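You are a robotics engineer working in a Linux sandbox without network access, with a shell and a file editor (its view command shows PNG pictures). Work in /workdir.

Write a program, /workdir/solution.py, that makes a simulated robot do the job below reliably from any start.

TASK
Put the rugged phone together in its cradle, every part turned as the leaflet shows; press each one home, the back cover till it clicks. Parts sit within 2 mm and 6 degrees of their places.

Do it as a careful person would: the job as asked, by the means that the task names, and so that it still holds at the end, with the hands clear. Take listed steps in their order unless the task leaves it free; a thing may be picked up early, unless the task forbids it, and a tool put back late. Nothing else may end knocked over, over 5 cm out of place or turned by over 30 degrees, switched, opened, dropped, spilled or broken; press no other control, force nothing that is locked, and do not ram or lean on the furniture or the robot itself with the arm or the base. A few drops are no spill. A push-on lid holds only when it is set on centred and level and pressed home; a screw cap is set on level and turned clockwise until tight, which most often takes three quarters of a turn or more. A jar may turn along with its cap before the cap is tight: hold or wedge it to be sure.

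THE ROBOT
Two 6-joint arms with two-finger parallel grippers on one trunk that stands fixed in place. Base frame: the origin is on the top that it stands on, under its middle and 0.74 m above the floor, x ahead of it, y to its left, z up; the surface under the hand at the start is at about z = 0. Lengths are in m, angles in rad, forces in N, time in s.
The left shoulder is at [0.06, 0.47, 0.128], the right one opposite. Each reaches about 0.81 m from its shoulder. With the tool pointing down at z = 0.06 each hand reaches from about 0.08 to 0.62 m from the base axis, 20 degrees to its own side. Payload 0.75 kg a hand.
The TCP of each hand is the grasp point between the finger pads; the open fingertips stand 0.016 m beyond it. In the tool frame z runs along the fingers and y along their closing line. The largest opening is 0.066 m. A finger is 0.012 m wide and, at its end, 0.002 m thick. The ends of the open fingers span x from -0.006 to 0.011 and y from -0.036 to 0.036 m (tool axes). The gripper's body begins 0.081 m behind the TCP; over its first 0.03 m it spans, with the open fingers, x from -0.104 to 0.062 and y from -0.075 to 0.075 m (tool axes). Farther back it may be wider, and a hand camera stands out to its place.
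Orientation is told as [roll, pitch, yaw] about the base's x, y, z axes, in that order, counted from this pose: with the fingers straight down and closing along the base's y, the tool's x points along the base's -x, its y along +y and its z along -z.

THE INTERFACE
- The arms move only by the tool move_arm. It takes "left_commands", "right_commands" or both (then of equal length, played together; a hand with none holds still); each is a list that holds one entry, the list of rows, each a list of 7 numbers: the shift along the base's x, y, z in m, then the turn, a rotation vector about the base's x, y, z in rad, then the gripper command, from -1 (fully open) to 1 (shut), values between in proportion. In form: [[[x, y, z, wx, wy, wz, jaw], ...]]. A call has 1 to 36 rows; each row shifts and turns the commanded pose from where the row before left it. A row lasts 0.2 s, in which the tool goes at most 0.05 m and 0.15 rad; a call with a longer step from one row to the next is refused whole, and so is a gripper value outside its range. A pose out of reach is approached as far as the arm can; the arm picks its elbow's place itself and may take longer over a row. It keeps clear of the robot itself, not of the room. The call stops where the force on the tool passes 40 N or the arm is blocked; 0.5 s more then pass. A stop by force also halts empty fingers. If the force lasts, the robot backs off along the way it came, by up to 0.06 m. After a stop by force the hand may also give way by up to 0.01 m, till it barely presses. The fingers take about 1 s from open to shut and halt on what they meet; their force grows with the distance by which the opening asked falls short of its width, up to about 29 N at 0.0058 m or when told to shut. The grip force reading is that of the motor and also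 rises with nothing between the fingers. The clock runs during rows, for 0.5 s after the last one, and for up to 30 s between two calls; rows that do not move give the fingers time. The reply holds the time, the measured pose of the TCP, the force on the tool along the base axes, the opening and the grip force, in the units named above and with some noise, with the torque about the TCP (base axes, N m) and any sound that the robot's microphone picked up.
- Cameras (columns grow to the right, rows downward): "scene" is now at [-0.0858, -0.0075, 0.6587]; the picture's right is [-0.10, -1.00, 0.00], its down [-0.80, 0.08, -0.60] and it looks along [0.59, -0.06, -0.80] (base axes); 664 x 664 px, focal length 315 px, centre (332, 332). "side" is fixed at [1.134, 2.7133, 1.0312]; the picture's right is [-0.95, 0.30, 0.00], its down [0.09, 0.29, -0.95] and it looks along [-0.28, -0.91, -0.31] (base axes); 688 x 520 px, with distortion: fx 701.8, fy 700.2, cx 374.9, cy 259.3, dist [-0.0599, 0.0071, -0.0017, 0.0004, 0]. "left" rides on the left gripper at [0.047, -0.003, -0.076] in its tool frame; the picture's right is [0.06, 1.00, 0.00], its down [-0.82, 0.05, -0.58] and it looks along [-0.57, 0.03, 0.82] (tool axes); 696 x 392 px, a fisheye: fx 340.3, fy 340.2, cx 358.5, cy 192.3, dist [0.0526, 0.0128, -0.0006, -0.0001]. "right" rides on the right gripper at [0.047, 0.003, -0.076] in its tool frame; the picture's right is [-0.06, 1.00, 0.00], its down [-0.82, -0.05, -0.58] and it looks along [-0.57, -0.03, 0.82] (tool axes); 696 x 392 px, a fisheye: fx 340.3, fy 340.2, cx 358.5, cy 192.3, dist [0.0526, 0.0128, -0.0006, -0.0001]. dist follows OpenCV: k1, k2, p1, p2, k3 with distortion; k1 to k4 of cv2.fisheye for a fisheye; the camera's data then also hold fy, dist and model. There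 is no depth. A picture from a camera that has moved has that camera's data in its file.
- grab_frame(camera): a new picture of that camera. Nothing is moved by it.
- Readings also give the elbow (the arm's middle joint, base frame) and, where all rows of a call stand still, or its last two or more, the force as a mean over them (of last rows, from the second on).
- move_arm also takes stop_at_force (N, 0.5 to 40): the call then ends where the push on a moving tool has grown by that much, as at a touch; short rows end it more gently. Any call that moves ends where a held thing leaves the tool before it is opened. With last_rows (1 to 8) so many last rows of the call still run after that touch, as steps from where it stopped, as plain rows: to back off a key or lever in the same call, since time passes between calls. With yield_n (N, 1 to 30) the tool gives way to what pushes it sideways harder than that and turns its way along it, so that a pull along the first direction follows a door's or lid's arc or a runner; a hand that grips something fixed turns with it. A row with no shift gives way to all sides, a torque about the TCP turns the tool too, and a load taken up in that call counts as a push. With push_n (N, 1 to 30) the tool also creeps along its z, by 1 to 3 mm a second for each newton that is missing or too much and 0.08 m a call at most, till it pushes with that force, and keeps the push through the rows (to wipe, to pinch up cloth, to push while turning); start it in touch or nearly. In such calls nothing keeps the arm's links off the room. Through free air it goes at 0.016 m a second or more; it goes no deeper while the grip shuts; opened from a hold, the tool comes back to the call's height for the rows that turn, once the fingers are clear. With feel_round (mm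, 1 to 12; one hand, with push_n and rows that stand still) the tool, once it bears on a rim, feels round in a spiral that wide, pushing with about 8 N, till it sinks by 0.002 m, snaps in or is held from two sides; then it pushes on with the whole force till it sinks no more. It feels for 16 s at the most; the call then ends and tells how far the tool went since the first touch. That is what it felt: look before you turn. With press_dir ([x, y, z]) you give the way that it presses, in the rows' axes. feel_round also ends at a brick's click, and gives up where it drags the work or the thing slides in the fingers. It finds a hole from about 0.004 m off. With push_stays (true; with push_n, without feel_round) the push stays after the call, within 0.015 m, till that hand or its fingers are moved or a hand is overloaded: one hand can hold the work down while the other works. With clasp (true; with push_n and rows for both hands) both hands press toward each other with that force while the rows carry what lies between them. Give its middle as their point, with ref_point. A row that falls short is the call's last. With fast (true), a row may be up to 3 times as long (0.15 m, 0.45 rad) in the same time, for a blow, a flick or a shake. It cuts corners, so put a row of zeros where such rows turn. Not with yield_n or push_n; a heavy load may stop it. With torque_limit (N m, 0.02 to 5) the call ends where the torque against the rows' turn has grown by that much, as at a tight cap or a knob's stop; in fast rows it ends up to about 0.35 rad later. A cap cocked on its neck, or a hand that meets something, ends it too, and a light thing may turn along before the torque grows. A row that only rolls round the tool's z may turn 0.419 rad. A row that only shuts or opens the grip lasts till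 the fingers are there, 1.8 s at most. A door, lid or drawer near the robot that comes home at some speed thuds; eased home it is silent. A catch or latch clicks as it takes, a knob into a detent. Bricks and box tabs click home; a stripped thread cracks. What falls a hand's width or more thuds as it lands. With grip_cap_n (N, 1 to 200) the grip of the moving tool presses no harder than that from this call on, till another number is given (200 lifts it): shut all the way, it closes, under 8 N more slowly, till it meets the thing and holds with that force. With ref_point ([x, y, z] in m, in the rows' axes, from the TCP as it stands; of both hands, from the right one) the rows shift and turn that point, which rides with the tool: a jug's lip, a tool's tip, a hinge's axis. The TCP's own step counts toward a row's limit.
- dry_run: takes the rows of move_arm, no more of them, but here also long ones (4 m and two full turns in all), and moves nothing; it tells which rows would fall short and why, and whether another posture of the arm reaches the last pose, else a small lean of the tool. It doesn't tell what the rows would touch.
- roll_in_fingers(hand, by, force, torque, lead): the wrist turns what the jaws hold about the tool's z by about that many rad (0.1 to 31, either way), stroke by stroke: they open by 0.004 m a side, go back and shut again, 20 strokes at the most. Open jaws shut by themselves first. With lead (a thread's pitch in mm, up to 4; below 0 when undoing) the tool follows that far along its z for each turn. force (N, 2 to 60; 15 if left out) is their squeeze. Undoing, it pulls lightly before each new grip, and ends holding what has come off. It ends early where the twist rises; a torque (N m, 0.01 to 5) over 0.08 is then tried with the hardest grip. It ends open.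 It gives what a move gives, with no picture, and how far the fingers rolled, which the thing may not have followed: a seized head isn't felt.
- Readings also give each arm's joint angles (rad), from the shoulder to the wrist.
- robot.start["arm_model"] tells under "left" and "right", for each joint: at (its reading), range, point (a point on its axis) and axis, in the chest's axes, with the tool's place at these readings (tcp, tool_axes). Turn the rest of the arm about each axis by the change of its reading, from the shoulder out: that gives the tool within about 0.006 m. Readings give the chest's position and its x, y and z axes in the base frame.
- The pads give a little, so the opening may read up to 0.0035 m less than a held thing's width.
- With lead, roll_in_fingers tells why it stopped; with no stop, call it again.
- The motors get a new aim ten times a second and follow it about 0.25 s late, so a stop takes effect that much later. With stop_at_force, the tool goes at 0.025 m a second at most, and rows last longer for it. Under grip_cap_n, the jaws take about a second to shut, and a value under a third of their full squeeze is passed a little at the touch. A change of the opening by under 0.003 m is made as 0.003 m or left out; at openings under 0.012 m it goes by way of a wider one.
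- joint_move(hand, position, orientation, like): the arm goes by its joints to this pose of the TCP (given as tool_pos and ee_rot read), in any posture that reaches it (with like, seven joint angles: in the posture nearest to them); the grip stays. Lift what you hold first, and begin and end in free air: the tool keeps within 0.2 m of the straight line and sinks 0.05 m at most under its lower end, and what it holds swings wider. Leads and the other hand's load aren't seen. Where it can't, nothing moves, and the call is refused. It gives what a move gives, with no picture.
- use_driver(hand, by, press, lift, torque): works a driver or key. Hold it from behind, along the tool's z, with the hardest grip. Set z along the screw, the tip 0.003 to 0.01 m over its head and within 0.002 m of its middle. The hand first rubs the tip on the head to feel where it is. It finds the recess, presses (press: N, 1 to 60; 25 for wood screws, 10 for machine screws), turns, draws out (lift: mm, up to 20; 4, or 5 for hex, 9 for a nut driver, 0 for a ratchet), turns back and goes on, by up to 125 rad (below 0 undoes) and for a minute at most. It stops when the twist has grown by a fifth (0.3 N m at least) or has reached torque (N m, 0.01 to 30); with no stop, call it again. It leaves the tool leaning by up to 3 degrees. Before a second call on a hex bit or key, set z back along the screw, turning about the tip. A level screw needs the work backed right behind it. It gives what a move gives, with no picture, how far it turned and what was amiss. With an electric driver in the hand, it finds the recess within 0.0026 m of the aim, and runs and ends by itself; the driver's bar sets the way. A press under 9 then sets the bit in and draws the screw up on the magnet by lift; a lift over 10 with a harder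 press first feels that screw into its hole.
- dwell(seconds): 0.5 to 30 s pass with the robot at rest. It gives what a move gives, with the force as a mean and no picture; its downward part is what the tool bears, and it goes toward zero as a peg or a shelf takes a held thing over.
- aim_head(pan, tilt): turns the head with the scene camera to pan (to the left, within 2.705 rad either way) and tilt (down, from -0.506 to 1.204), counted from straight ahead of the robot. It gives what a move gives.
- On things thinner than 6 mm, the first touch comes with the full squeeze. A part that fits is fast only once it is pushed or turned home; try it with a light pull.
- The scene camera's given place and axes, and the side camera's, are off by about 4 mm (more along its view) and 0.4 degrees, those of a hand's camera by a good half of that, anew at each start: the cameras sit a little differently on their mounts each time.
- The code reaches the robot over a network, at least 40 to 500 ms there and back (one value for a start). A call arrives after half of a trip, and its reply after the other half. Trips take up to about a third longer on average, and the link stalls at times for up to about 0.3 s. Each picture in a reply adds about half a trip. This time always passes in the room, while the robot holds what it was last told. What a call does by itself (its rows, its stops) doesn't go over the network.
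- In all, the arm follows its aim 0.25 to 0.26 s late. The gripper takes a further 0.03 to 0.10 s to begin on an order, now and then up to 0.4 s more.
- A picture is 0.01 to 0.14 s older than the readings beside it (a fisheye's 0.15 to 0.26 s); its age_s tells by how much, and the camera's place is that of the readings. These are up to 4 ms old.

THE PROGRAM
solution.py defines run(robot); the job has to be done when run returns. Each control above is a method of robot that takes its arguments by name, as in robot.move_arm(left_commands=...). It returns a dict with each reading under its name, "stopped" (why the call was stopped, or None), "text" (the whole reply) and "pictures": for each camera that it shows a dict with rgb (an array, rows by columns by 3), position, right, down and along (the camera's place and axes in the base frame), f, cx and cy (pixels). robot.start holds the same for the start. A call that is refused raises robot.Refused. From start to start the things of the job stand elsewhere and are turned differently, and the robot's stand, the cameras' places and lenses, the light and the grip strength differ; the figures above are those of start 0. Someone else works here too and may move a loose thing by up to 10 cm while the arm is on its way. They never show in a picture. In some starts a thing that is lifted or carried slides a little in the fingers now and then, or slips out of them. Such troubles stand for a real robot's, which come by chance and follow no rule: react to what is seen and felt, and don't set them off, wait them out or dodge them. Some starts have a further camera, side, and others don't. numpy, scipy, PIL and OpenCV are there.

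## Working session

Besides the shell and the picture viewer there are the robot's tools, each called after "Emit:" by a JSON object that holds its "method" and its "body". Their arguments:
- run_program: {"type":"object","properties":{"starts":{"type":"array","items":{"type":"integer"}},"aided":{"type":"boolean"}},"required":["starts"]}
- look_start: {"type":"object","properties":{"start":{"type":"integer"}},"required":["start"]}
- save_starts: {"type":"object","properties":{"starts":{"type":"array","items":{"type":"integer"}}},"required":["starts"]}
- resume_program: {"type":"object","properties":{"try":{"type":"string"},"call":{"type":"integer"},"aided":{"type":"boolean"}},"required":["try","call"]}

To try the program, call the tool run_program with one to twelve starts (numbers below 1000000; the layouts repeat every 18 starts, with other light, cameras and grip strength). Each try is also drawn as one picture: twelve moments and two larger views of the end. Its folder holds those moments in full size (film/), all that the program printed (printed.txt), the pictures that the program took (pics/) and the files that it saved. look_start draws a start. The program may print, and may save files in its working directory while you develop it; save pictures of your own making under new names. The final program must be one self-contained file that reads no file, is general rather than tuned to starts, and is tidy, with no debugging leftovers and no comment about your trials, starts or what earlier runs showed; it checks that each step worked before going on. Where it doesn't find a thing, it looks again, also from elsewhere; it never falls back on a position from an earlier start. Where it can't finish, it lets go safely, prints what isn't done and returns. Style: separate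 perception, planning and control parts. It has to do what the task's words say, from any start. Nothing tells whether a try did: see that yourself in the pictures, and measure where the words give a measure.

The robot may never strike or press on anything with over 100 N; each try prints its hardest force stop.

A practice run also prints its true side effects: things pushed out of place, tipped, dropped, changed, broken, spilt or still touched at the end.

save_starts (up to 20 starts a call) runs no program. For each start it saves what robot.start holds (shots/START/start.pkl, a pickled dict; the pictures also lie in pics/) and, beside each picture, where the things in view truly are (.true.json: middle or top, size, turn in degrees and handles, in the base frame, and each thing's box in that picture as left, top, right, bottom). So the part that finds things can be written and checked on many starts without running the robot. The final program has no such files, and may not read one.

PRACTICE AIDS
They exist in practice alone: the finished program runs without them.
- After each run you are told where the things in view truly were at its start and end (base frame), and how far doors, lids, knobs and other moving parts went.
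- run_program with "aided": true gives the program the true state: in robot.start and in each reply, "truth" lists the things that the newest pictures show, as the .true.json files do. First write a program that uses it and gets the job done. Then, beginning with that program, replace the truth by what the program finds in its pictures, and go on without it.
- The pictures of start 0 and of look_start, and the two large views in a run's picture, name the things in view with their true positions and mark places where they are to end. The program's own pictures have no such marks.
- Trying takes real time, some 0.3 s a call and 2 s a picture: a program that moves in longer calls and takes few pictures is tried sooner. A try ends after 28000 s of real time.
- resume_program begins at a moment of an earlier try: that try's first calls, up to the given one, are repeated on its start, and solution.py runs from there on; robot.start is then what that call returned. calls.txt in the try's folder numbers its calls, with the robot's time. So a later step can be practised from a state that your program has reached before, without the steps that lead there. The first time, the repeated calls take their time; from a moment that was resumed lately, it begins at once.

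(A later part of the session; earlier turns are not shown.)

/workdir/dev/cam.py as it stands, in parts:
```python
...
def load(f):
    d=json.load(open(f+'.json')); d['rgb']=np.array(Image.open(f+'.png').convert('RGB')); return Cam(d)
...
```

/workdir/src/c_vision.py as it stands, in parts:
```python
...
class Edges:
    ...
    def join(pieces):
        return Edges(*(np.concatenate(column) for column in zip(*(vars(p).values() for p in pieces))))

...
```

```bash
cd /workdir && ls runs | tail -20; for s in 8 9 10; do echo == $s; grep -E "DEPTH|FELT|HELDPRESS|PRESSED|SEATED|EXC" runs/021_start$s/notes.txt | cut -c1-190; done
```

```text
012_start0
013_start0
014_start0
015_start0
016_start0
017_start0
018_start1
018_start2
018_start3
018_start4
019_start0
020_start3
020_start5
020_start6
021_start10
021_start11
021_start12
021_start7
021_start8
021_start9
== 8
81 DEPTH main board 1.46 1.1 [-0.2   0.15] 6.3
86 SEATED main board 487.3 0.74 [ 0.08 -0.45  0.71 -1.19 -0.18 -0.18] (array([0., 0., 0., 0.]), 'tilt', 0)
97 PRESSED main board 0 [ 1.44  1.57  1.31  0.4  -0.44  0.1 ] [-2.12 -1.48 10.37]
101 SEATED main board 487.3 0.75 [ 0.15 -0.12  0.71 -0.86 -0.46  0.01] (array([0., 1., 0., 0.]), 'tilt', 0)
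134 DEPTH storage module 1.95 0.38 [-0.73 -0.28] 7.2
139 HELDPRESS storage module 1 [ 0.05  0.36  0.43 -0.53  0.47  0.06] [-2.88 -1.17  6.97]
144 SEATED storage module 54.6 0.99 [-0.11 -0.18  0.62  0.22  0.31  0.07] (array([-0.5, -0. ,  0.3, -0. ]), 'tilt', 0)
189 DEPTH card reader 2.12 0.74 [-0.05 -0.28] 4.6
191 HELDPRESS card reader 1 [-0.19  0.24  0.17 -0.32  0.47  0.56] [-0.96  0.04  6.05]
196 SEATED card reader 39.7 0.86 [-0.1  -0.19  0.31  0.08 -0.36 -0.45] (array([-0.5, -1. ,  0.3,  0. ]), 'tilt', 0)
229 DEPTH shield can 1.84 0.93 [-0.66 -0.21] 7.2
234 HELDPRESS shield can 1 [-0.04 -0.26  0.3   0.57  0.32 -0.39] [-3.75 -2.6   7.63]
239 SEATED shield can 47.25 0.94 [ 0.1  -0.1  -0.2  -0.07  0.83  0.96] (array([  -0.5 ,   -1.  ,    0.3 , -179.01]), 'tilt', 0)
268 DEPTH wide camera 4.84 0.73 [-0.32 -0.35] 6.5
272 HELDPRESS wide camera 1 [-0.31 -0.3   0.28 -0.1  -0.35 -0.09] [-2.41 -1.78  5.14]
277 SEATED wide camera 69.4 0.93 [-0.35  0.28 -0.03  0.85  0.12 -0.04] (array([  0.  ,   0.  ,   0.  , -90.01]), 'tilt', 0)
307 DEPTH main camera 4.16 1.0 [-0.32 -0.57] 8.2
311 HELDPRESS main camera 1 [-0.24 -0.52  0.13 -0.77  0.63  0.31] [-1.67 -0.78  6.9 ]
316 SEATED main camera 82.6 0.85 [-0.12  0.22  0.19  1.03 -0.13 -0.21] (array([0., 0., 0., 0.]), 'tilt', 0)
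356 DEPTH earpiece 4.94 -0.62 [ 0.33 -0.12] 6.0
361 SEATED earpiece 58.4 0.91 [-0.11  0.   -0.66 -0.41  0.36 -0.19] (array([ 0., -0.,  0.,  0.]), 'tilt', 0)
372 PRESSED earpiece 0 [ 1.05  0.92  0.17  0.11 -0.08  0.  ] [-2.51 -1.43  7.16]
376 SEATED earpiece 58.4 0.9 [-0.55 -0.16 -0.45  0.01  0.29  0.53] (array([ 0., -0.,  0.,  0.]), 'tilt', 0)
406 DEPTH front camera 5.06 0.43 [-0.14 -0.23] 6.5
411 HELDPRESS front camera 1 [-0.01 -0.14  0.97  0.16  0.21  0.32] [-3.56 -1.26  8.06]
416 SEATED front camera 34.05 1.0 [-0.11  0.34 -0.16  0.02 -0.54 -0.2 ] (array([ 0., -0.,  0.,  0.]), 'tilt', 0)
460 DEPTH earphone socket 4.18 -0.18 [-0.16 -0.2 ] 7.2
465 SEATED earphone socket 79.5 1.0 [ 0.11 -0.19 -0.07 -0.3   0.46  0.07] (array([ 0.5, -1. ,  0. ,  0. ]), 'tilt', 0)
476 PRESSED earphone socket 0 [-0.65  1.08  0.04  0.15  0.19  0.08] [ 2.99 -1.29  7.67]
480 SEATED earphone socket 79.5 0.98 [-0.04 -0.12 -0.29 -0.59  0.05 -0.25] (array([ 0.5, -1. ,  0. ,  0. ]), 'tilt', 0)
520 DEPTH charging board 1.12 1.13 [ 0.03 -0.16] 5.8
526 HELDPRESS charging board 0 [-0.09 -0.39 -1.04 -0.16 -0.36  0.06] [ 2.64 -2.01 11.82]
549 DEPTH charging board 1.12 1.48 [-0.39  0.36] 5.5
552 FELT charging board 1.12 1.57 [ 0.4  -0.81] [ 3.24 -1.23  1.83]
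558 HELDPRESS charging board 0 [ 0.34 -0.58 -1.36 -0.18 -0.02 -0.2 ] [ 6.11 -3.04  9.2 ]
563 SEATED charging board 106.9 0.68 [-0.04  0.14  1.58 -0.1  -0.11  0.49] (array([-0.5,  0. ,  1. ,  0. ]), 'tilt', 0)
574 PRESSED charging board 1 [-0.65  0.08 -0.82 -0.11 -0.34 -0.04] [ 1.35 -0.32  5.97]
578 SEATED charging board 106.9 0.78 [ 0.66 -0.04  1.89  0.04  2.46  0.05] (array([-0.5,  0. ,  0. ,  0. ]), 'tilt', 0)
616 DEPTH coin motor 4.74 0.08 [-0.17  0.53] 5.8
621 SEATED coin motor 45.5 0.96 [ 0.06 -0.16 -0.2   0.59  0.18  0.  ] (array([-0.5, -0. ,  0. ,  0. ]), 'tilt', 0)
631 PRESSED coin motor 0 [-2.05  0.65  0.42  0.2   0.11 -0.44] [ 2.51 -1.25  7.97]
635 SEATED coin motor 45.5 0.89 [ 0.44 -0.29 -0.08  0.57 -0.16  0.  ] (array([-0.5, -0. ,  0. ,  0. ]), 'tilt', 0)
691 DEPTH loudspeaker 4.55 -0.32 [ 0.09 -0.2 ] 5.8
696 SEATED loudspeaker 107.65 0.77 [-0.14  0.01  0.19 -1.99  0.65  0.26] (array([-0.5,  0. ,  0. , -0. ]), 'tilt', 0)
707 PRESSED loudspeaker 0 [-2.03  0.34  0.24  0.05  0.06 -0.62] [ 3.93 -2.98  6.62]
711 SEATED loudspeaker 98.45 0.91 [ 0.65  0.02  0.22 -0.45 -0.06 -0.16] (array([-0.5,  0. ,  0. , -0. ]), 'tilt', 0)
742 DEPTH battery 4.33 1.1 [-0.12  0.02] 3.5
747 SEATED battery 198.6 0.94 [-0.84 -0.    1.22 -1.79  0.3   0.09] (array([-1.,  0.,  0.,  0.]), 'tilt', 0)
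757 PRESSED battery 0 [ 1.29  0.39  0.1   0.1  -0.11 -0.  ] [-2.47 -1.89  6.75]
761 SEATED battery 198.6 0.93 [-0.83  0.12  1.01 -1.67  0.1   0.11] (array([-1.,  0.,  0.,  0.]), 'tilt', 0)
823 DEPTH back cover 12.61 0.46 [0.02 0.21] 3.4
829 HELDPRESS back cover 1 [ 0.27 -0.22  1.22 -0.26 -0.6  -0.02] [ 4.27 -2.19  7.07]
834 SEATED back cover 115.4 0.93 [ 0.26  0.02 -0.88 -0.26  0.05 -0.03] (array([-0.,  0.,  0.,  0.]), 'tilt', 0)
== 9
99 DEPTH main board 1.34 0.78 [ 0.42 -0.06] 5.8
104 SEATED main board 487.3 0.78 [ 0.08 -0.36  0.14 -0.59 -0.53  0.09] (array([0., 0., 0., 0.]), 'tilt', 0)
114 PRESSED main board 0 [ 2.25  1.7   1.56  0.23 -0.47  0.35] [-2.52 -1.63  7.52]
118 SEATED main board 487.3 0.81 [-0.32 -0.45  0.39 -0.56 -0.48 -0.18] (array([0., 0., 0., 0.]), 'tilt', 0)
149 DEPTH storage module 2.41 0.41 [-0.35 -0.25] 6.8
154 HELDPRESS storage module 1 [-0.42 -0.37  0.61 -0.32  0.44  0.8 ] [-2.54 -0.8   7.82]
159 SEATED storage module 54.6 0.95 [-0.11  0.13  0.21  0.88  0.29 -0.27] (array([ 0.5, -0. ,  0.3, -1. ]), 'tilt', 0)
191 DEPTH card reader 1.81 0.73 [-0.23 -0.72] 6.3
193 HELDPRESS card reader 1 [-0.43 -0.52  0.07 -0.26  0.59  0.43] [-0.33 -0.12  6.44]
198 SEATED card reader 39.7 0.93 [ 0.09  0.22  0.47  0.08 -0.44 -0.57] (array([ 0.5, -0. ,  0.3,  0. ]), 'tilt', 0)
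242 DEPTH shield can 2.31 2.5 [-0.03  0.14] 5.2
245 FELT shield can 2.31 2.53 [-0.83 -0.19] [-1.68 -2.06  5.16]
249 HELDPRESS shield can 1 [ 0.35  0.28 -1.01  1.38 -0.57  0.64] [-2.23 -2.66  6.41]
254 SEATED shield can 47.25 0.89 [-0.35  0.17 -0.14  0.3   0.94  0.04] (array([  0.5 ,   1.  ,   0.3 , 179.01]), 'tilt', 0)
283 DEPTH wide camera 4.18 0.96 [-0.49 -0.32] 6.6
287 HELDPRESS wide camera 1 [-0.44  0.07  0.47  0.17 -0.27  0.1 ] [-0.87 -1.89  6.57]
292 SEATED wide camera 70.1 0.9 [-0.14 -0.26  0.12 -1.16  0.14  1.13] (array([  0.  ,   1.  ,   0.  , -90.01]), 'tilt', 0)
331 DEPTH main camera 4.48 2.32 [-0.38  0.19] 6.0
334 FELT main camera 4.48 2.32 [-0.26  0.1 ] [-1.01 -1.1   5.95]
338 HELDPRESS main camera 1 [ 0.19  0.05 -1.43 -0.25  0.01  0.66] [-0.89 -1.69  5.89]
343 SEATED main camera 83.3 0.9 [-0.19 -0.31  0.65  0.68  0.51 -0.27] (array([ 0.,  1.,  0., -1.]), 'tilt', 0)
373 DEPTH earpiece 4.5 -0.62 [-0.18 -0.01] 7.3
378 SEATED earpiece 58.4 0.99 [ 0.1   0.2  -0.31 -0.44 -0.25  0.13] (array([0., 1., 0., 0.]), 'tilt', 0)
389 PRESSED earpiece 0 [ 2.3   1.    0.6   0.15 -0.34  0.13] [-2.87 -0.87  8.62]
393 SEATED earpiece 58.4 0.97 [-0.21  0.17  0.27  0.16 -0.37  0.21] (array([-1.,  1.,  0.,  0.]), 'tilt', 0)
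447 DEPTH front camera 4.54 0.23 [0.15 0.19] 5.6
451 HELDPRESS front camera 1 [ 0.07  0.31  0.97 -0.41  0.34  0.16] [-1.03 -1.04  5.95]
456 SEATED front camera 34.05 1.0 [ 0.03  0.02  0.24  0.38 -0.3   0.5 ] (array([ 0., -0.,  0.,  0.]), 'tilt', 0)
489 DEPTH earphone socket 4.47 -0.32 [-0.37 -0.44] 5.8
494 SEATED earphone socket 79.5 1.0 [-0.14 -0.11  0.38 -0.64  0.99 -0.56] (array([-0.5, -0. ,  0. , -1. ]), 'tilt', 0)
506 PRESSED earphone socket 0 [-1.75  0.96 -0.08  0.23  0.38 -0.64] [ 3.61 -2.05  8.34]
510 SEATED earphone socket 79.5 0.98 [ 0.02 -0.06  0.55 -0.91  0.24 -0.72] (array([ 0.5, -0. ,  0. , -1. ]), 'tilt', 0)
542 DEPTH charging board 1.51 0.98 [0.38 0.35] 9.1
548 HELDPRESS charging board 0 [ 0.61  0.   -0.95  0.03  0.72  0.27] [ 4.44 -2.31  8.68]
566 DEPTH charging board 1.51 1.54 [0.6  0.41] 5.9
569 FELT charging board 1.51 1.26 [ 1.62 -0.28] [ 1.53 -0.87  5.15]
575 HELDPRESS charging board 0 [ 1.58 -0.2  -1.14 -0.39 -1.13  0.32] [ 4.38 -2.13  8.72]
580 SEATED charging board 102.65 0.48 [ 0.09  0.34  1.11 -1.29 -0.07  0.28] (array([-0.5,  1. ,  1. ,  0. ]), 'tilt', 0)
591 PRESSED charging board 1 [-0.63  1.42 -1.04  0.08  0.16  0.73] [ 2.67 -0.75  6.56]
595 SEATED charging board 102.65 0.58 [ 0.5  -0.03  1.61 -0.49  1.12 -0.01] (array([-0.5,  0. ,  0. , -1. ]), 'tilt', 0)
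626 DEPTH coin motor 4.81 -0.36 [-0.06 -0.04] 5.6
631 SEATED coin motor 44.8 0.98 [ 0.1  -0.01 -0.11 -0.05 -0.15 -0.  ] (array([-0.5, -0. ,  0. ,  0. ]), 'tilt', 0)
641 PRESSED coin motor 0 [-1.94  0.66  0.21  0.12  0.72 -0.09] [ 1.47 -0.21  8.03]
645 SEATED coin motor 44.8 0.9 [ 0.42 -0.28 -0.21  0.67  0.04  0.  ] (array([-0.5, -0. ,  0. ,  0. ]), 'tilt', 0)
712 DEPTH loudspeaker 4.02 3.3 [-0.45 -0.36] 6.9
715 FELT loudspeaker 4.02 2.1 [-2.72  1.32] [0.43 1.83 2.75]
730 DEPTH loudspeaker 4.01 3.46 [-0.46 -0.  ] 6.0
733 FELT loudspeaker 4.01 1.84 [-1.2   0.31] [ 1.19 -1.81  4.55]
738 SEATED loudspeaker 98.45 0.82 [ 0.79 -0.05  0.45 -0.15 -0.65 -0.52] (array([0.5, 0. , 0. , 0. ]), 'tilt', 0)
750 PRESSED loudspeaker 0 [-1.21  0.37  0.05  0.38  0.43 -0.71] [ 1.84 -1.77  7.93]
754 SEATED loudspeaker 98.45 0.75 [ 0.82 -0.17  0.48 -0.43 -0.22 -0.35] (array([0.5, 0. , 0. , 0. ]), 'tilt', 0)
826 DEPTH battery 3.8 -0.83 [0.96 0.2 ] 5.9
831 SEATED battery 196.95 0.87 [ 0.34 -0.11  0.2   0.09  1.1   0.31] (array([0., 0., 0., 0.]), 'tilt', 0)
843 PRESSED battery 0 [-1.26  0.02 -0.03 -0.35 -0.32 -0.27] [ 3.88 -1.58  5.56]
847 SEATED battery 198.6 0.86 [ 0.33 -0.07  0.02  0.13  1.22  0.29] (array([0., 0., 0., 0.]), 'tilt', 0)
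890 DEPTH back cover 12.31 0.33 [0.09 0.17] 5.2
896 HELDPRESS back cover 1 [ 0.44  0.25  1.08 -0.18 -0.59  0.29] [ 4.51 -1.32  8.01]
901 SEATED back cover 114.0 0.98 [-0.29 -0.32 -0.97 -0.27  0.11 -0.04] (array([-0.,  0.,  0.,  0.]), 'tilt', 0)
== 10
82 DEPTH main board 1.9 0.47 [-0.38 -0.24] 6.0
87 SEATED main board 487.3 0.79 [ 0.34  0.07  0.25 -0.37 -1.15 -0.02] (array([1., 0., 0., 0.]), 'tilt', 0)
100 PRESSED main board 0 [ 1.51  2.23  1.29  0.06 -0.26 -0.01] [-1.53 -0.77  7.58]
104 SEATED main board 487.3 0.73 [ 0.21 -0.09  0.27 -0.52 -0.4   0.04] (array([0., 0., 0., 0.]), 'tilt', 0)
145 DEPTH storage module 2.05 1.2 [-0.13 -0.19] 3.3
149 HELDPRESS storage module 1 [-0.49  0.04  0.31 -0.24  0.24 -0.04] [-3.15 -0.91  4.72]
154 SEATED storage module 54.6 0.96 [-0.02 -0.01  0.69  0.24  0.41  0.09] (array([ 0.5, -0. ,  0.3,  0. ]), 'tilt', 0)
186 DEPTH card reader 0.82 1.14 [-0.2  -0.23] 5.2
189 HELDPRESS card reader 1 [-0.53 -0.2  -0.65 -0.71  0.49  0.14] [-1.81 -0.39  5.93]
194 SEATED card reader 39.7 0.82 [-0.11 -0.05  0.34 -0.24  0.43  0.15] (array([-0.5, -1. ,  0.3,  0. ]), 'tilt', 0)
253 DEPTH shield can 2.35 1.09 [-0.53  0.36] 5.5
257 HELDPRESS shield can 1 [-0.56  0.05  0.42 -0.21  0.03  0.18] [-0.32  0.27  9.36]
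262 SEATED shield can 47.25 0.81 [ 0.11 -0.21  0.43 -0.45 -0.44  0.3 ] (array([ -0.5 ,   0.  ,   0.3 , 180.01]), 'tilt', 0)
291 DEPTH wide camera 5.04 1.11 [-0.21  0.15] 4.8
295 HELDPRESS wide camera 1 [ 0.09  0.12  0.48 -0.13  0.01  0.23] [-0.74 -0.87  6.91]
300 SEATED wide camera 69.4 0.94 [-0.51  0.17  0.2   0.93  0.98 -1.04] (array([  0.  ,   0.  ,   0.  , -90.01]), 'tilt', 0)
338 DEPTH main camera 4.42 0.88 [-0.17 -0.28] 6.8
343 HELDPRESS main camera 1 [ 0.49 -0.25  0.33  0.09  0.24  0.22] [-1.57 -1.95  7.31]
348 SEATED main camera 88.1 0.91 [ 0.27  0.22  0.19  0.19 -0.59 -0.39] (array([0., 0., 0., 0.]), 'tilt', 0)
400 DEPTH earpiece 4.88 -1.34 [-0.13  0.01] 6.1
405 SEATED earpiece 58.4 0.99 [ 0.01  0.6  -0.18  0.71  0.42 -0.1 ] (array([ 0., -0.,  0.,  0.]), 'tilt', 0)
417 PRESSED earpiece 0 [ 1.97  1.47  0.68  0.14 -0.25  0.23] [-3.05 -1.58  8.78]
421 SEATED earpiece 58.4 0.97 [-0.46  0.36 -0.03  0.74 -0.14 -0.75] (array([-1., -0.,  0.,  0.]), 'tilt', 0)
460 DEPTH front camera 4.85 0.73 [-0.03  0.41] 5.9
464 HELDPRESS front camera 1 [ 0.   -0.03  0.39 -0.11  0.11 -0.15] [-1.84 -0.73  7.11]
469 SEATED front camera 34.05 1.0 [-0.03  0.29  0.05  0.58  0.13 -0.55] (array([ 0., -0.,  0.,  0.]), 'tilt', 0)
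503 DEPTH earphone socket 4.12 -0.6 [ 0.28 -0.41] 6.5
508 SEATED earphone socket 79.5 0.98 [-0.34  0.19 -0.16 -0.63  0.52  0.14] (array([ 0.5, -0. ,  0. ,  0. ]), 'tilt', 0)
519 PRESSED earphone socket 0 [-0.97  0.88  0.42 -0.6  -0.19  0.21] [ 3.58 -0.89  5.92]
523 SEATED earphone socket 79.5 0.96 [ 0.19 -0.12 -0.29  0.44 -0.35 -0.37] (array([ 0.5, -1. ,  0. ,  0. ]), 'tilt', 0)
576 DEPTH charging board 1.58 1.05 [ 0.04 -0.03] 5.2
582 HELDPRESS charging board 0 [ 0.15 -0.06 -0.81 -1.16 -1.44  0.49] [ 4.29 -2.13  7.68]
598 DEPTH charging board 1.58 0.49 [0.32 0.15] 7.3
601 FELT charging board 1.58 0.96 [ 0.68 -0.52] [-0.91  0.1   4.25]
607 HELDPRESS charging board 0 [ 0.74 -0.78 -0.85 -0.44 -1.25  0.01] [ 5.64 -4.19  7.91]
612 SEATED charging board 102.65 0.74 [-0.1   0.32  1.08 -0.87  0.46  0.01] (array([0.5, 1. , 1. , 0. ]), 'tilt', 0)
623 PRESSED charging board 1 [-0.42  0.88 -0.69  0.04 -0.19 -0.06] [ 2.41 -1.56  4.39]
627 SEATED charging board 93.7 0.81 [ 0.34 -0.2   1.58  0.24  3.26 -0.1 ] (array([0.5, 1. , 0. , 0. ]), 'tilt', 0)
657 DEPTH coin motor 4.9 -0.47 [-0.21 -0.26] 6.1
662 SEATED coin motor 45.5 0.89 [ 0.55 -0.07 -0.08  0.32  0.2   0.  ] (array([0.5, 1. , 0. , 1. ]), 'tilt', 0)
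673 PRESSED coin motor 0 [-0.68  0.56  0.57 -0.13  0.13  0.23] [ 2.37 -0.67  7.  ]
677 SEATED coin motor 45.5 0.96 [ 0.34 -0.47  0.09  0.41  0.65  0.  ] (array([ 0.5, -0. ,  0. ,  1. ]), 'tilt', 0)
742 DEPTH loudspeaker 4.44 -1.04 [ 0.63 -0.35] 7.8
747 SEATED loudspeaker 107.65 0.84 [ 0.22  0.05  1.13 -0.95  0.19 -0.79] (array([-0.5,  1. ,  0. ,  0. ]), 'tilt', 0)
758 PRESSED loudspeaker 0 [-0.02  0.04  0.28  0.18  0.15 -0.72] [ 3.57 -3.12  7.33]
762 SEATED loudspeaker 107.65 0.68 [ 0.08 -0.08  0.37 -1.99  1.83  0.18] (array([-0.5,  1. ,  0. ,  0. ]), 'tilt', 0)
800 DEPTH battery 4.49 2.14 [0.1  0.57] 2.9
803 FELT battery 4.49 0.09 [ 2.67 -0.06] [-0.34 -1.35  3.09]
808 SEATED battery 198.6 0.82 [ 0.5   0.18  0.97  0.17  0.43 -0.06] (array([0., 1., 0., 0.]), 'tilt', 0)
819 PRESSED battery 0 [-1.67  0.43  0.27  0.15  0.13  0.01] [ 1.79 -0.64  9.17]
823 SEATED battery 198.6 0.86 [0.51 0.05 0.85 0.21 0.4  0.02] (array([0., 0., 0., 0.]), 'tilt', 0)
868 DEPTH back cover 13.05 0.23 [0.1  0.31] 4.5
874 HELDPRESS back cover 1 [-0.33  0.35  1.07 -0.03 -0.08 -0.5 ] [ 3.29 -1.76  8.68]
879 SEATED back cover 137.45 0.92 [ 0.25  0.08 -0.78  0.27 -0.01  0.44] (array([-0.,  0.,  0.,  0.]), 'tilt', 0)
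```

View /workdir/start0/pics/000_scene.png

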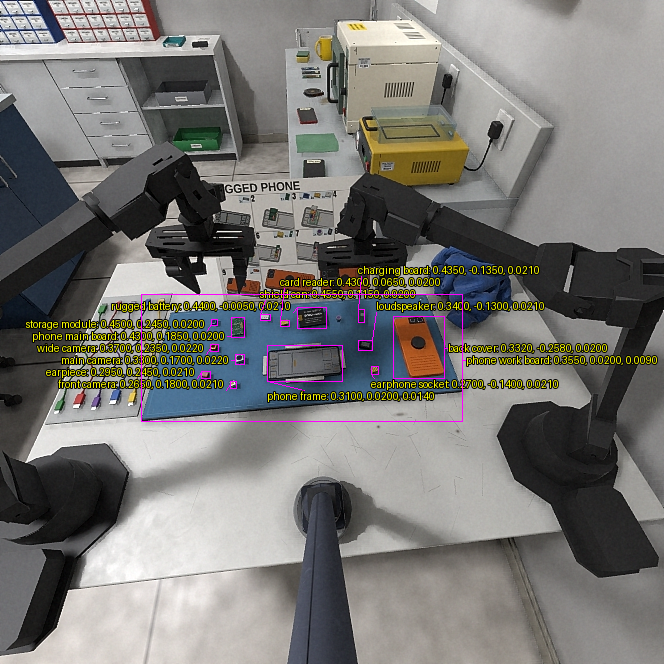

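```bash
cd /workdir && awk '/pick battery/{f=1} f' runs/021_start7/notes.txt | cut -c1-200 | grep -v " look " | head -70; echo; awk '/pick battery/{f=1} f' runs/021_start12/notes.txt | cut -c1-200 | head -30
```

```text
669 pick battery right [-0.07  0.   -1.  ] [ 1.   -0.   -0.07]
671 likeness 0.71
671 located 182.0 0.71 [ 24.58 130.17  17.2 ] 4.47 (array([ 0.42, -0.17, -0.2 ,  0.53]), 'tilt', 0)
672 hover [-1.67  2.14  2.98  0.3   0.24 -0.26]
673 hover [-0.07 -0.34 -0.57  0.01 -0.16 -0.1 ]
678 located 380.6 0.69 [ 24.42 130.06  16.65] 4.69 (array([ 0.58, -0.06,  0.35,  0.31]), 'tilt', 0)
678 gate [-1.66 -0.32 -1.22  0.28  0.6   1.29]
685 glide [ 1.34 -0.49 -0.05 -0.12  0.07  1.28] [0.09 0.5  1.8 ]
686 rested [ 0.98  0.19  1.6  -0.12  0.3   1.17] [ 0.73 -1.29 -0.8 ]
688 hover [ 1.91  1.39 -0.7   0.    0.17  0.28]
689 hover [ 0.76 -0.12 -0.4   0.16 -0.14 -0.34]
695 located 380.6 0.69 [ 24.36 130.15  16.66] 4.79 (array([ 0.64, -0.15,  0.34,  0.21]), 'tilt', 0)
695 gate [-1.62  0.82 -1.1   0.07 -0.03  0.31]
701 glide [-0.01  0.21  2.43 -0.03 -0.15  0.29] [ 0.63 -1.29  0.4 ]
702 rested [-1.42  0.8   2.67  0.09  0.19  0.23] [ 2.1   0.24 -0.8 ]
708 located 379.6 0.67 [ 24.51 130.01  16.71] 4.72 (array([ 0.49, -0.01,  0.29,  0.28]), 'tilt', 0)
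708 gate [-0.84  0.49 -1.44  0.08 -0.13  0.35]
713 glide [ 0.18 -0.51  1.26  0.09 -0.03  0.35] [0.9  0.12 1.  ]
714 rested [-0.15 -0.64  1.44  0.03  0.09  0.36] [ 4.16 -2.72 -1.4 ]
716 hover [-0.36 -1.09 -0.72 -0.21  0.    0.06]
721 located 377.15 0.71 [ 24.61 130.12  17.07] 4.43 (array([ 0.39, -0.12, -0.07,  0.57]), 'tilt', 0)
721 gate [ 0.29  1.03 -0.85 -0.38 -0.15 -0.25]
726 glide [-0.29  0.63  1.37 -0.24 -0.03 -0.5 ] [ 0.14 -1.8   0.3 ]
727 rested [-0.19  0.51  0.92  0.   -0.13 -0.75] [-2.41  0.65  0.2 ]
729 hover [-0.39 -0.44 -2.3   0.16 -0.14  0.21]
734 located 378.65 0.72 [ 24.7  130.03  17.17] 4.36 (array([ 0.3 , -0.03, -0.17,  0.64]), 'tilt', 0)
734 gate [-0.38  1.61 -1.04  0.22  0.65 -0.28]
739 glide [ 1.01 -0.21 -0.37  0.07  0.37 -0.62] [-0.08 -0.8   1.3 ]
740 rested [ 0.94 -1.39  3.77 -0.08  0.15 -0.66] [-4.86  2.9  -0.8 ]
742 hover [-1.11 -0.77 -0.58 -0.09  0.08  0.22]
748 located 377.0 0.62 [ 24.6  129.85  16.92] 4.31 (array([0.4 , 0.15, 0.08, 0.69]), 'tilt', 0)
748 gate [ 0.37  1.29 -0.79 -0.21 -0.14 -0.37]
752 glide [-0.55 -0.03  0.11 -0.07  0.09 -0.49] [ 1.44 -2.07  1.5 ]
753 rested [ 0.23  0.45  3.27 -0.01 -0.14 -0.65] [-3.35  2.43  0.2 ]
754 EXC Traceback (most recent call last):
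  File "solution.py", line 1340, in run
    job.install(part)
    ~~~~~~~~~~~^^^^^^
  File "solution.py", line 1267, in install
    self.pick(part)
    ~~~~~~~~~^^^^^^
  File "solution.py", line 1149, in pick
    raise Setback(f"the fingers did not get to the {part.name}")
sol.Setback: the fingers did not get to the battery


731 pick battery left [ 0.  0. -1.] [-1.  0.  0.]
735 look left seen 108 0.99 [ 0.18 -0.13 -0.05 -0.01 -0.03 -0.01]
735 likeness 0.73
735 located 198.6 0.63 [ 2.81 -1.15 16.55] 0.12 (array([ 22.19, 131.15,   0.45,   4.88]), 'tilt', 0)
736 hover [-0.17  0.79  0.17 -0.11  0.21  0.03]
742 look left seen 84 1.00 [ 0.22 -0.02 -0.09  0.01 -0.04 -0.03]
742 located 397.2 0.67 [ 3.23 -0.5  14.71] 0.15 (array([ 21.77, 130.5 ,   2.29,   4.85]), 'tilt', 0)
742 gate [ 0.98  0.89 -2.06 -0.21  0.11  0.15]
747 glide [-0.65 -0.51 -0.14 -0.2   0.12  0.13] [0.89 0.52 1.4 ]
748 rested [-1.56 -0.62  0.09 -0.33  0.46  0.03] [2.17 1.44 0.2 ]
749 grip 0.0 55.1 [-0.79 -0.19  0.17 -0.21  0.24 -0.09] [ 0.22  0.47 -0.1 ]
749 EXC Traceback (most recent call last):
  File "solution.py", line 1340, in run
    job.install(part)
    ~~~~~~~~~~~^^^^^^
  File "solution.py", line 1267, in install
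    self.pick(part)
    ~~~~~~~~~^^^^^^
  File "solution.py", line 1153, in pick
    raise Setback(f"the fingers did not close on the {part.name}")
sol.Setback: the fingers did not close on the battery
```

```bash
cd /workdir && tail -32 runs/021_start11/notes.txt | cut -c1-220; tail -8 runs/021_start11/calls.txt | cut -c1-250; ls runs/021_start11; grep -h " grip " runs/02[01]*/notes.txt | awk '{print $4, $3-$4}' | sort -n | awk '{a[$1]=a[$1]" "$2} END{for(k in a) print k, a[k]}' | sort -n
```

```text
56 hover [-0.44 -0.95 -0.81 -0.16 -0.04  0.24]
62 look left seen 0 0.00 [0. 0. 0. 0. 0. 0.]
62 located 974.6 0.81 [-164.81  120.06   17.22] 7.96 (array([-0.19, -0.06, -0.22,  0.04]), 'tilt', 0)
62 gate [ 0.25  0.39 -0.44 -0.06  0.16 -0.15]
66 glide [ 0.18  0.04 -0.23 -0.06  0.13 -0.42] [-0.87  1.32  1.6 ]
67 rested [ 0.68  0.27  0.57  0.02  0.02 -0.77] [0.4  0.19 0.2 ]
68 grip 27.7 29 [ 0.79  0.8   0.47  0.09 -0.02 -0.83] [-0.19  0.02  0.4 ]
70 look left seen 0 0.00 [0. 0. 0. 0. 0. 0.]
70 hold 433.3 0.75 [0.42 0.03 1.15] [ 1.09  0.03  0.02  0.05 -0.52  0.37] 27.7
70 CHECKPOINT
71 EXC Traceback (most recent call last):
  File "solution.py", line 1340, in run
    job.install(part)
    ~~~~~~~~~~~^^^^^^
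  File "solution.py", line 1270, in install
    snapped = self.insert()
  File "solution.py", line 1202, in insert
    arm.move(arm.over(self.frame @ seat @ inverse(held), CARRY - seat[2, 3]))
    ~~~~~~~~^^^^^^^^^^^^^^^^^^^^^^^^^^^^^^^^^^^^^^^^^^^^^^^^^^^^^^^^^^^^^^^^^
  File "solution.py", line 924, in move
    self.follow(batch, rest)
    ~~~~~~~~~~~^^^^^^^^^^^^^
  File "solution.py", line 905, in follow
    self.steer(aims, rest)
    ~~~~~~~~~~^^^^^^^^^^^^
  File "solution.py", line 894, in steer
    self.send([step_between(*pair) for pair in zip(poses, poses[1:])] + [np.zeros(6)] * rest)
    ~~~~~~~~~^^^^^^^^^^^^^^^^^^^^^^^^^^^^^^^^^^^^^^^^^^^^^^^^^^^^^^^^^^^^^^^^^^^^^^^^^^^^^^^^
  File "solution.py", line 884, in send
    raise Setback(f"the {self.name} arm was stopped: {reply['stopped']}")
sol.Setback: the left arm was stopped: stopped in row 8 (left hand): the held thing left the tool; the commanded pose is now the measured one

64 170.9 s move_arm
65 172.1 s move_arm
66 173.3 s move_arm
67 174.5 s move_arm
68 176.2 s move_arm
69 178.6 s move_arm
70 178.9 s grab_frame
71 181.8 s move_arm
calls.txt
cp52.pkl
cp70.pkl
film
film.png
log.pkl
notes.txt
ov0070.png
pics
printed.txt
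solution.py
traces.pkl
11  -1.1 -1.1 -1.1 -1.1 -1.1 -1.1 -1.2 -1.2
12  -1.1 -1.1 -1.2 -1.2 -1.2 -1.2 -1.3 -1.3
13  -1.4 -1.4 -1.4 -1.4 -1.5 -1.5 -1.6
13.9  -0.9 -1 -1.1 -1.1 -1.1 -1.1 -1.1 -1.1
14  -1 -1.2 -1.2 -1.2 -1.2 -1.2 -1.2 -1.2
16  -1.1 -1.1 -1.2 -1.2 -1.2 -1.2 -1.3 -1.3
17  -1 -1.2 -1.2 -1.2 -1.2 -1.2 -1.2 -1.3
19  -1.1 -1.1 -1.2 -1.2 -1.2 -1.2 -1.2 -1.3
20  -1.1 -1.1 -1.1 -1.1 -1.2 -1.2 -1.2 -1.2
29  -1.1 -1.2 -1.2 -1.2 -1.2 -1.2 -1.3 -1.3 -1.3
29.9  -0.9 -1.1 -1.1 -1.1 -1.1 -1.1 -1.2
34  -1.4 -1.5 -1.5 -1.6 -1.6
42  -1 -1.1 -1.2 -1.2 -1.2 -1.2 -1.3 -1.3
55  0 0.2
55.1  -0.1 -55.1 0 0.1
```

```bash
cd /workdir && cat > dev/an21.py <<'E'
import re,glob,numpy as np
np.set_printoptions(suppress=True,linewidth=200,precision=2)
for f in sorted(glob.glob('runs/02[01]*/notes.txt')+glob.glob('runs/018*/notes.txt')):
    part=None
    for l in open(f):
        w=l.split()
        if len(w)>1 and w[1]=='pick': part=' '.join(w[2:4]); first=None
        if len(w)>1 and w[1]=='hold':
            v=[float(x) for x in re.findall(r'-?\d+\.?\d*(?:e-?\d+)?',l)]
            if first is None: first=np.array(v)
            d=np.array(v)
            if abs(v[6])>1.5 or abs(v[10])>2.5 or v[2]<0.6 or abs(d[3]-first[3])>0.6: print(f[5:16],part,l.strip()[:130])
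E
python3 dev/an21.py; cat runs/021_start11/printed.txt | cut -c1-300 | head; python3 - <<'E'
import pickle
L=pickle.load(open('/workdir/runs/021_start11/log.pkl','rb'))
print(L[-1][2]['text'][:1500]); print(len(L[-1][1]['left_commands'][0])); print(L[-1][2].keys())
E
```

```text
018_start1/ main camera 329 hold 55.5 0.55 [0.89 0.01 4.16] [-0.02  0.01  0.04 -0.    0.77 -0.01]
018_start1/ battery right 730 hold 168.6 0.87 [ 0.78 -0.06  1.39] [ 0.92 -0.01 -0.91  0.12 -0.52 -0.3 ]
018_start1/ battery right 739 hold 168.6 0.86 [ 0.79 -0.02  1.4 ] [ 0.    0.04  0.01 -0.19  0.16 -0.05]
018_start3/ card reader 187 hold 2.55 0.16 [-4.25  0.   -3.44] [ 0.36  0.    0.04 -0.   -0.06  0.  ]
018_start3/ card reader 190 hold 2.15 0.0 [-4.25  0.   -3.44] [0. 0. 0. 0. 0. 0.]
018_start3/ card reader 220 hold 2.15 0.0 [-4.25  0.   -3.44] [0. 0. 0. 0. 0. 0.]
018_start3/ card reader 247 hold 2.15 0.0 [-4.25  0.   -3.44] [0. 0. 0. 0. 0. 0.]
018_start3/ card reader 274 hold 2.15 0.0 [-4.25  0.   -3.44] [0. 0. 0. 0. 0. 0.]
018_start3/ card reader 301 hold 2.15 0.0 [-4.25  0.   -3.44] [0. 0. 0. 0. 0. 0.]
018_start3/ main camera 510 hold 57.2 0.58 [-1.24  0.03  3.86] [-0.06  0.03 -0.01  0.01  0.31  0.02]
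018_start3/ main camera 513 hold 57.2 0.59 [-1.26  0.01  3.8 ] [-0.03 -0.02 -0.06  0.02 -0.5  -0.05]
018_start3/ earpiece left 590 hold 30.1 0.59 [-0.8   0.15  3.74] [-0.39 -0.02 -0.24  0.01 -1.65 -0.04]
018_start3/ earpiece left 636 hold 30.1 0.63 [-1.07  0.18  3.75] [-0.09  0.01  0.02  0.01 -0.66 -0.03]
018_start3/ earpiece left 651 hold 30.1 0.6 [-1.13  0.16  3.83] [-0.06 -0.02  0.07  0.01 -0.39 -0.04]
020_start3/ main camera 475 hold 57.8 0.57 [-0.29  0.02  4.73] [ 0.41  0.02  0.17  0.03  1.3  -0.06] 15.8
020_start3/ battery right 1015 hold 169.6 0.85 [1.99 0.08 2.55] [ 0.59  0.17 -0.34 -0.34 -1.18 -0.1 ] 55.0
020_start5/ battery right 861 hold 168.6 0.85 [ 1.78 -0.02  1.15] [ 1.11  0.15 -1.47 -0.35  0.44 -0.27] 55.2
020_start5/ battery right 875 hold 168.6 0.79 [ 1.88 -0.05  0.86] [ 0.09 -0.03 -0.29 -0.17 -0.04  0.15] 55.2
020_start6/ main camera 458 hold 58.5 0.58 [ 0.77 -0.15  4.04] [ 0.12 -0.03 -0.01  0.01 -0.25 -0.06] 16.0
020_start6/ main camera 472 hold 57.5 0.57 [ 0.71 -0.1   4.05] [-0.06  0.05  0.01  0.01 -0.39  0.01] 15.8
020_start6/ charging board 814 hold 64.65 0.92 [-0.9   0.57 -0.27] [ 0.13  0.02 -0.21 -0.01  0.31  0.06] 40.8
020_start6/ charging board 829 hold 64.65 0.89 [-0.8   0.6  -0.45] [ 0.1   0.03 -0.18  0.03  0.31  0.01] 40.8
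020_start6/ charging board 844 hold 64.65 0.93 [-0.71  0.58 -0.58] [ 0.09 -0.02 -0.14 -0.03  0.19  0.05] 40.8
021_start9/ shield can 233 hold 25.25 0.84 [0.9  0.01 2.31] [ 0.68  0.01  0.    0.01  0.99 -0.05] 18.8
021_start9/ loudspeaker right 666 hold 83.65 0.7 [0.97 0.21 4.01] [ 1.27  0.21  0.01 -0.04  2.06  0.25] 28.7
021_start9/ loudspeaker right 676 hold 83.65 0.72 [0.98 0.2  4.02] [ 1.28  0.2   0.01 -0.03  2.08  0.22] 28.7
021_start9/ loudspeaker right 693 hold 83.65 0.72 [0.97 0.16 4.02] [ 1.26  0.16  0.01 -0.04  2.02  0.2 ] 28.7
021_start9/ loudspeaker right 702 hold 83.65 0.73 [0.97 0.19 4.02] [ 1.26  0.19  0.01 -0.04  1.98  0.25] 28.7
021_start9/ loudspeaker right 721 hold 81.65 0.69 [1.11 0.23 4.01] [ 1.41  0.23  0.01 -0.01  3.45  0.27] 28.7
021_start9/ battery right 802 hold 170.6 0.58 [-0.61  0.05  3.78] [ 0.23  0.05 -0.05  0.1   0.19  0.36] 55.1
021_start9/ battery right 814 hold 170.6 0.54 [-0.61  0.21  3.8 ] [ 0.23  0.21 -0.03 -0.08  0.21  0.26] 55.1
main board ^^^^^^^^^^^^^^^^^^^^^^^^^^^^^^^^^^^^^^^^^^^
  File "solution.py", line 884, in send
    raise Setback(f"the {self.name} arm was stopped: {reply['stopped']}")
sol.Setback: the left arm was stopped: stopped in row 8 (left hand): the held thing left the tool; the commanded pose is now the measured one

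time: 181.8
left_tool_pos: [0.3593, 0.1099, 0.051]
left_ee_rot: [0.033, -0.031, 0.072]
left_force: [-0.3, 0.1, -0.5]
left_ft_torque: [-0.05, 0.04, 0.06]
left_grip_width: 0.0
left_finger_force: 24.2
left_joint angles: [0.897, 0.487, 0.0, 1.477, -0.047, 1.187, 0.984]
left_elbow: [0.1798, 0.319, 0.3649]
right_tool_pos: [0.3099, -0.3038, 0.1988]
right_ee_rot: [0.049, -0.031, -0.004]
right_force: [1.2, 0.3, 0.2]
right_ft_torque: [0.02, 0.02, 0.0]
right_grip_width: 0.0658
right_finger_force: 0.0
right_joint angles: [0.571, -0.223, 0.0, 1.913, 0.024, 1.4, 0.571]
right_elbow: [0.0531, -0.4739, 0.434]
left joints allow a turn about the tool's z of: [4.014, -1.92]
chest position: [-0.0001, 0.0, 0.128]
chest axes: [[1.0, 0.0, 0.0], [0.0, 1.0, 0.0], [0.0, 0.0, 1.0]]
head pan, tilt: [-0.024, 0.934]
stopped in row 8 (left hand): the held thing left the tool; the commanded pose is now the measured one
13
dict_keys(['stopped', 'text', 'time', 'left_tool_pos', 'left_ee_rot', 'left_force', 'left_ft_torque', 'left_grip_width', 'left_finger_force', 'left_joint angles', 'left_elbow', 'right_tool_pos', 'right_ee_rot', 'right_force', 'right_ft_torque', 'right_grip_width', 'right_finger_force', 'right_joint angles', 'right_elbow', "left joints allow a turn about the tool's z of", 'chest position', 'chest axes', 'head pan, tilt', 'stopped in row 8 (left hand)', 'truth', 'pictures'])
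```

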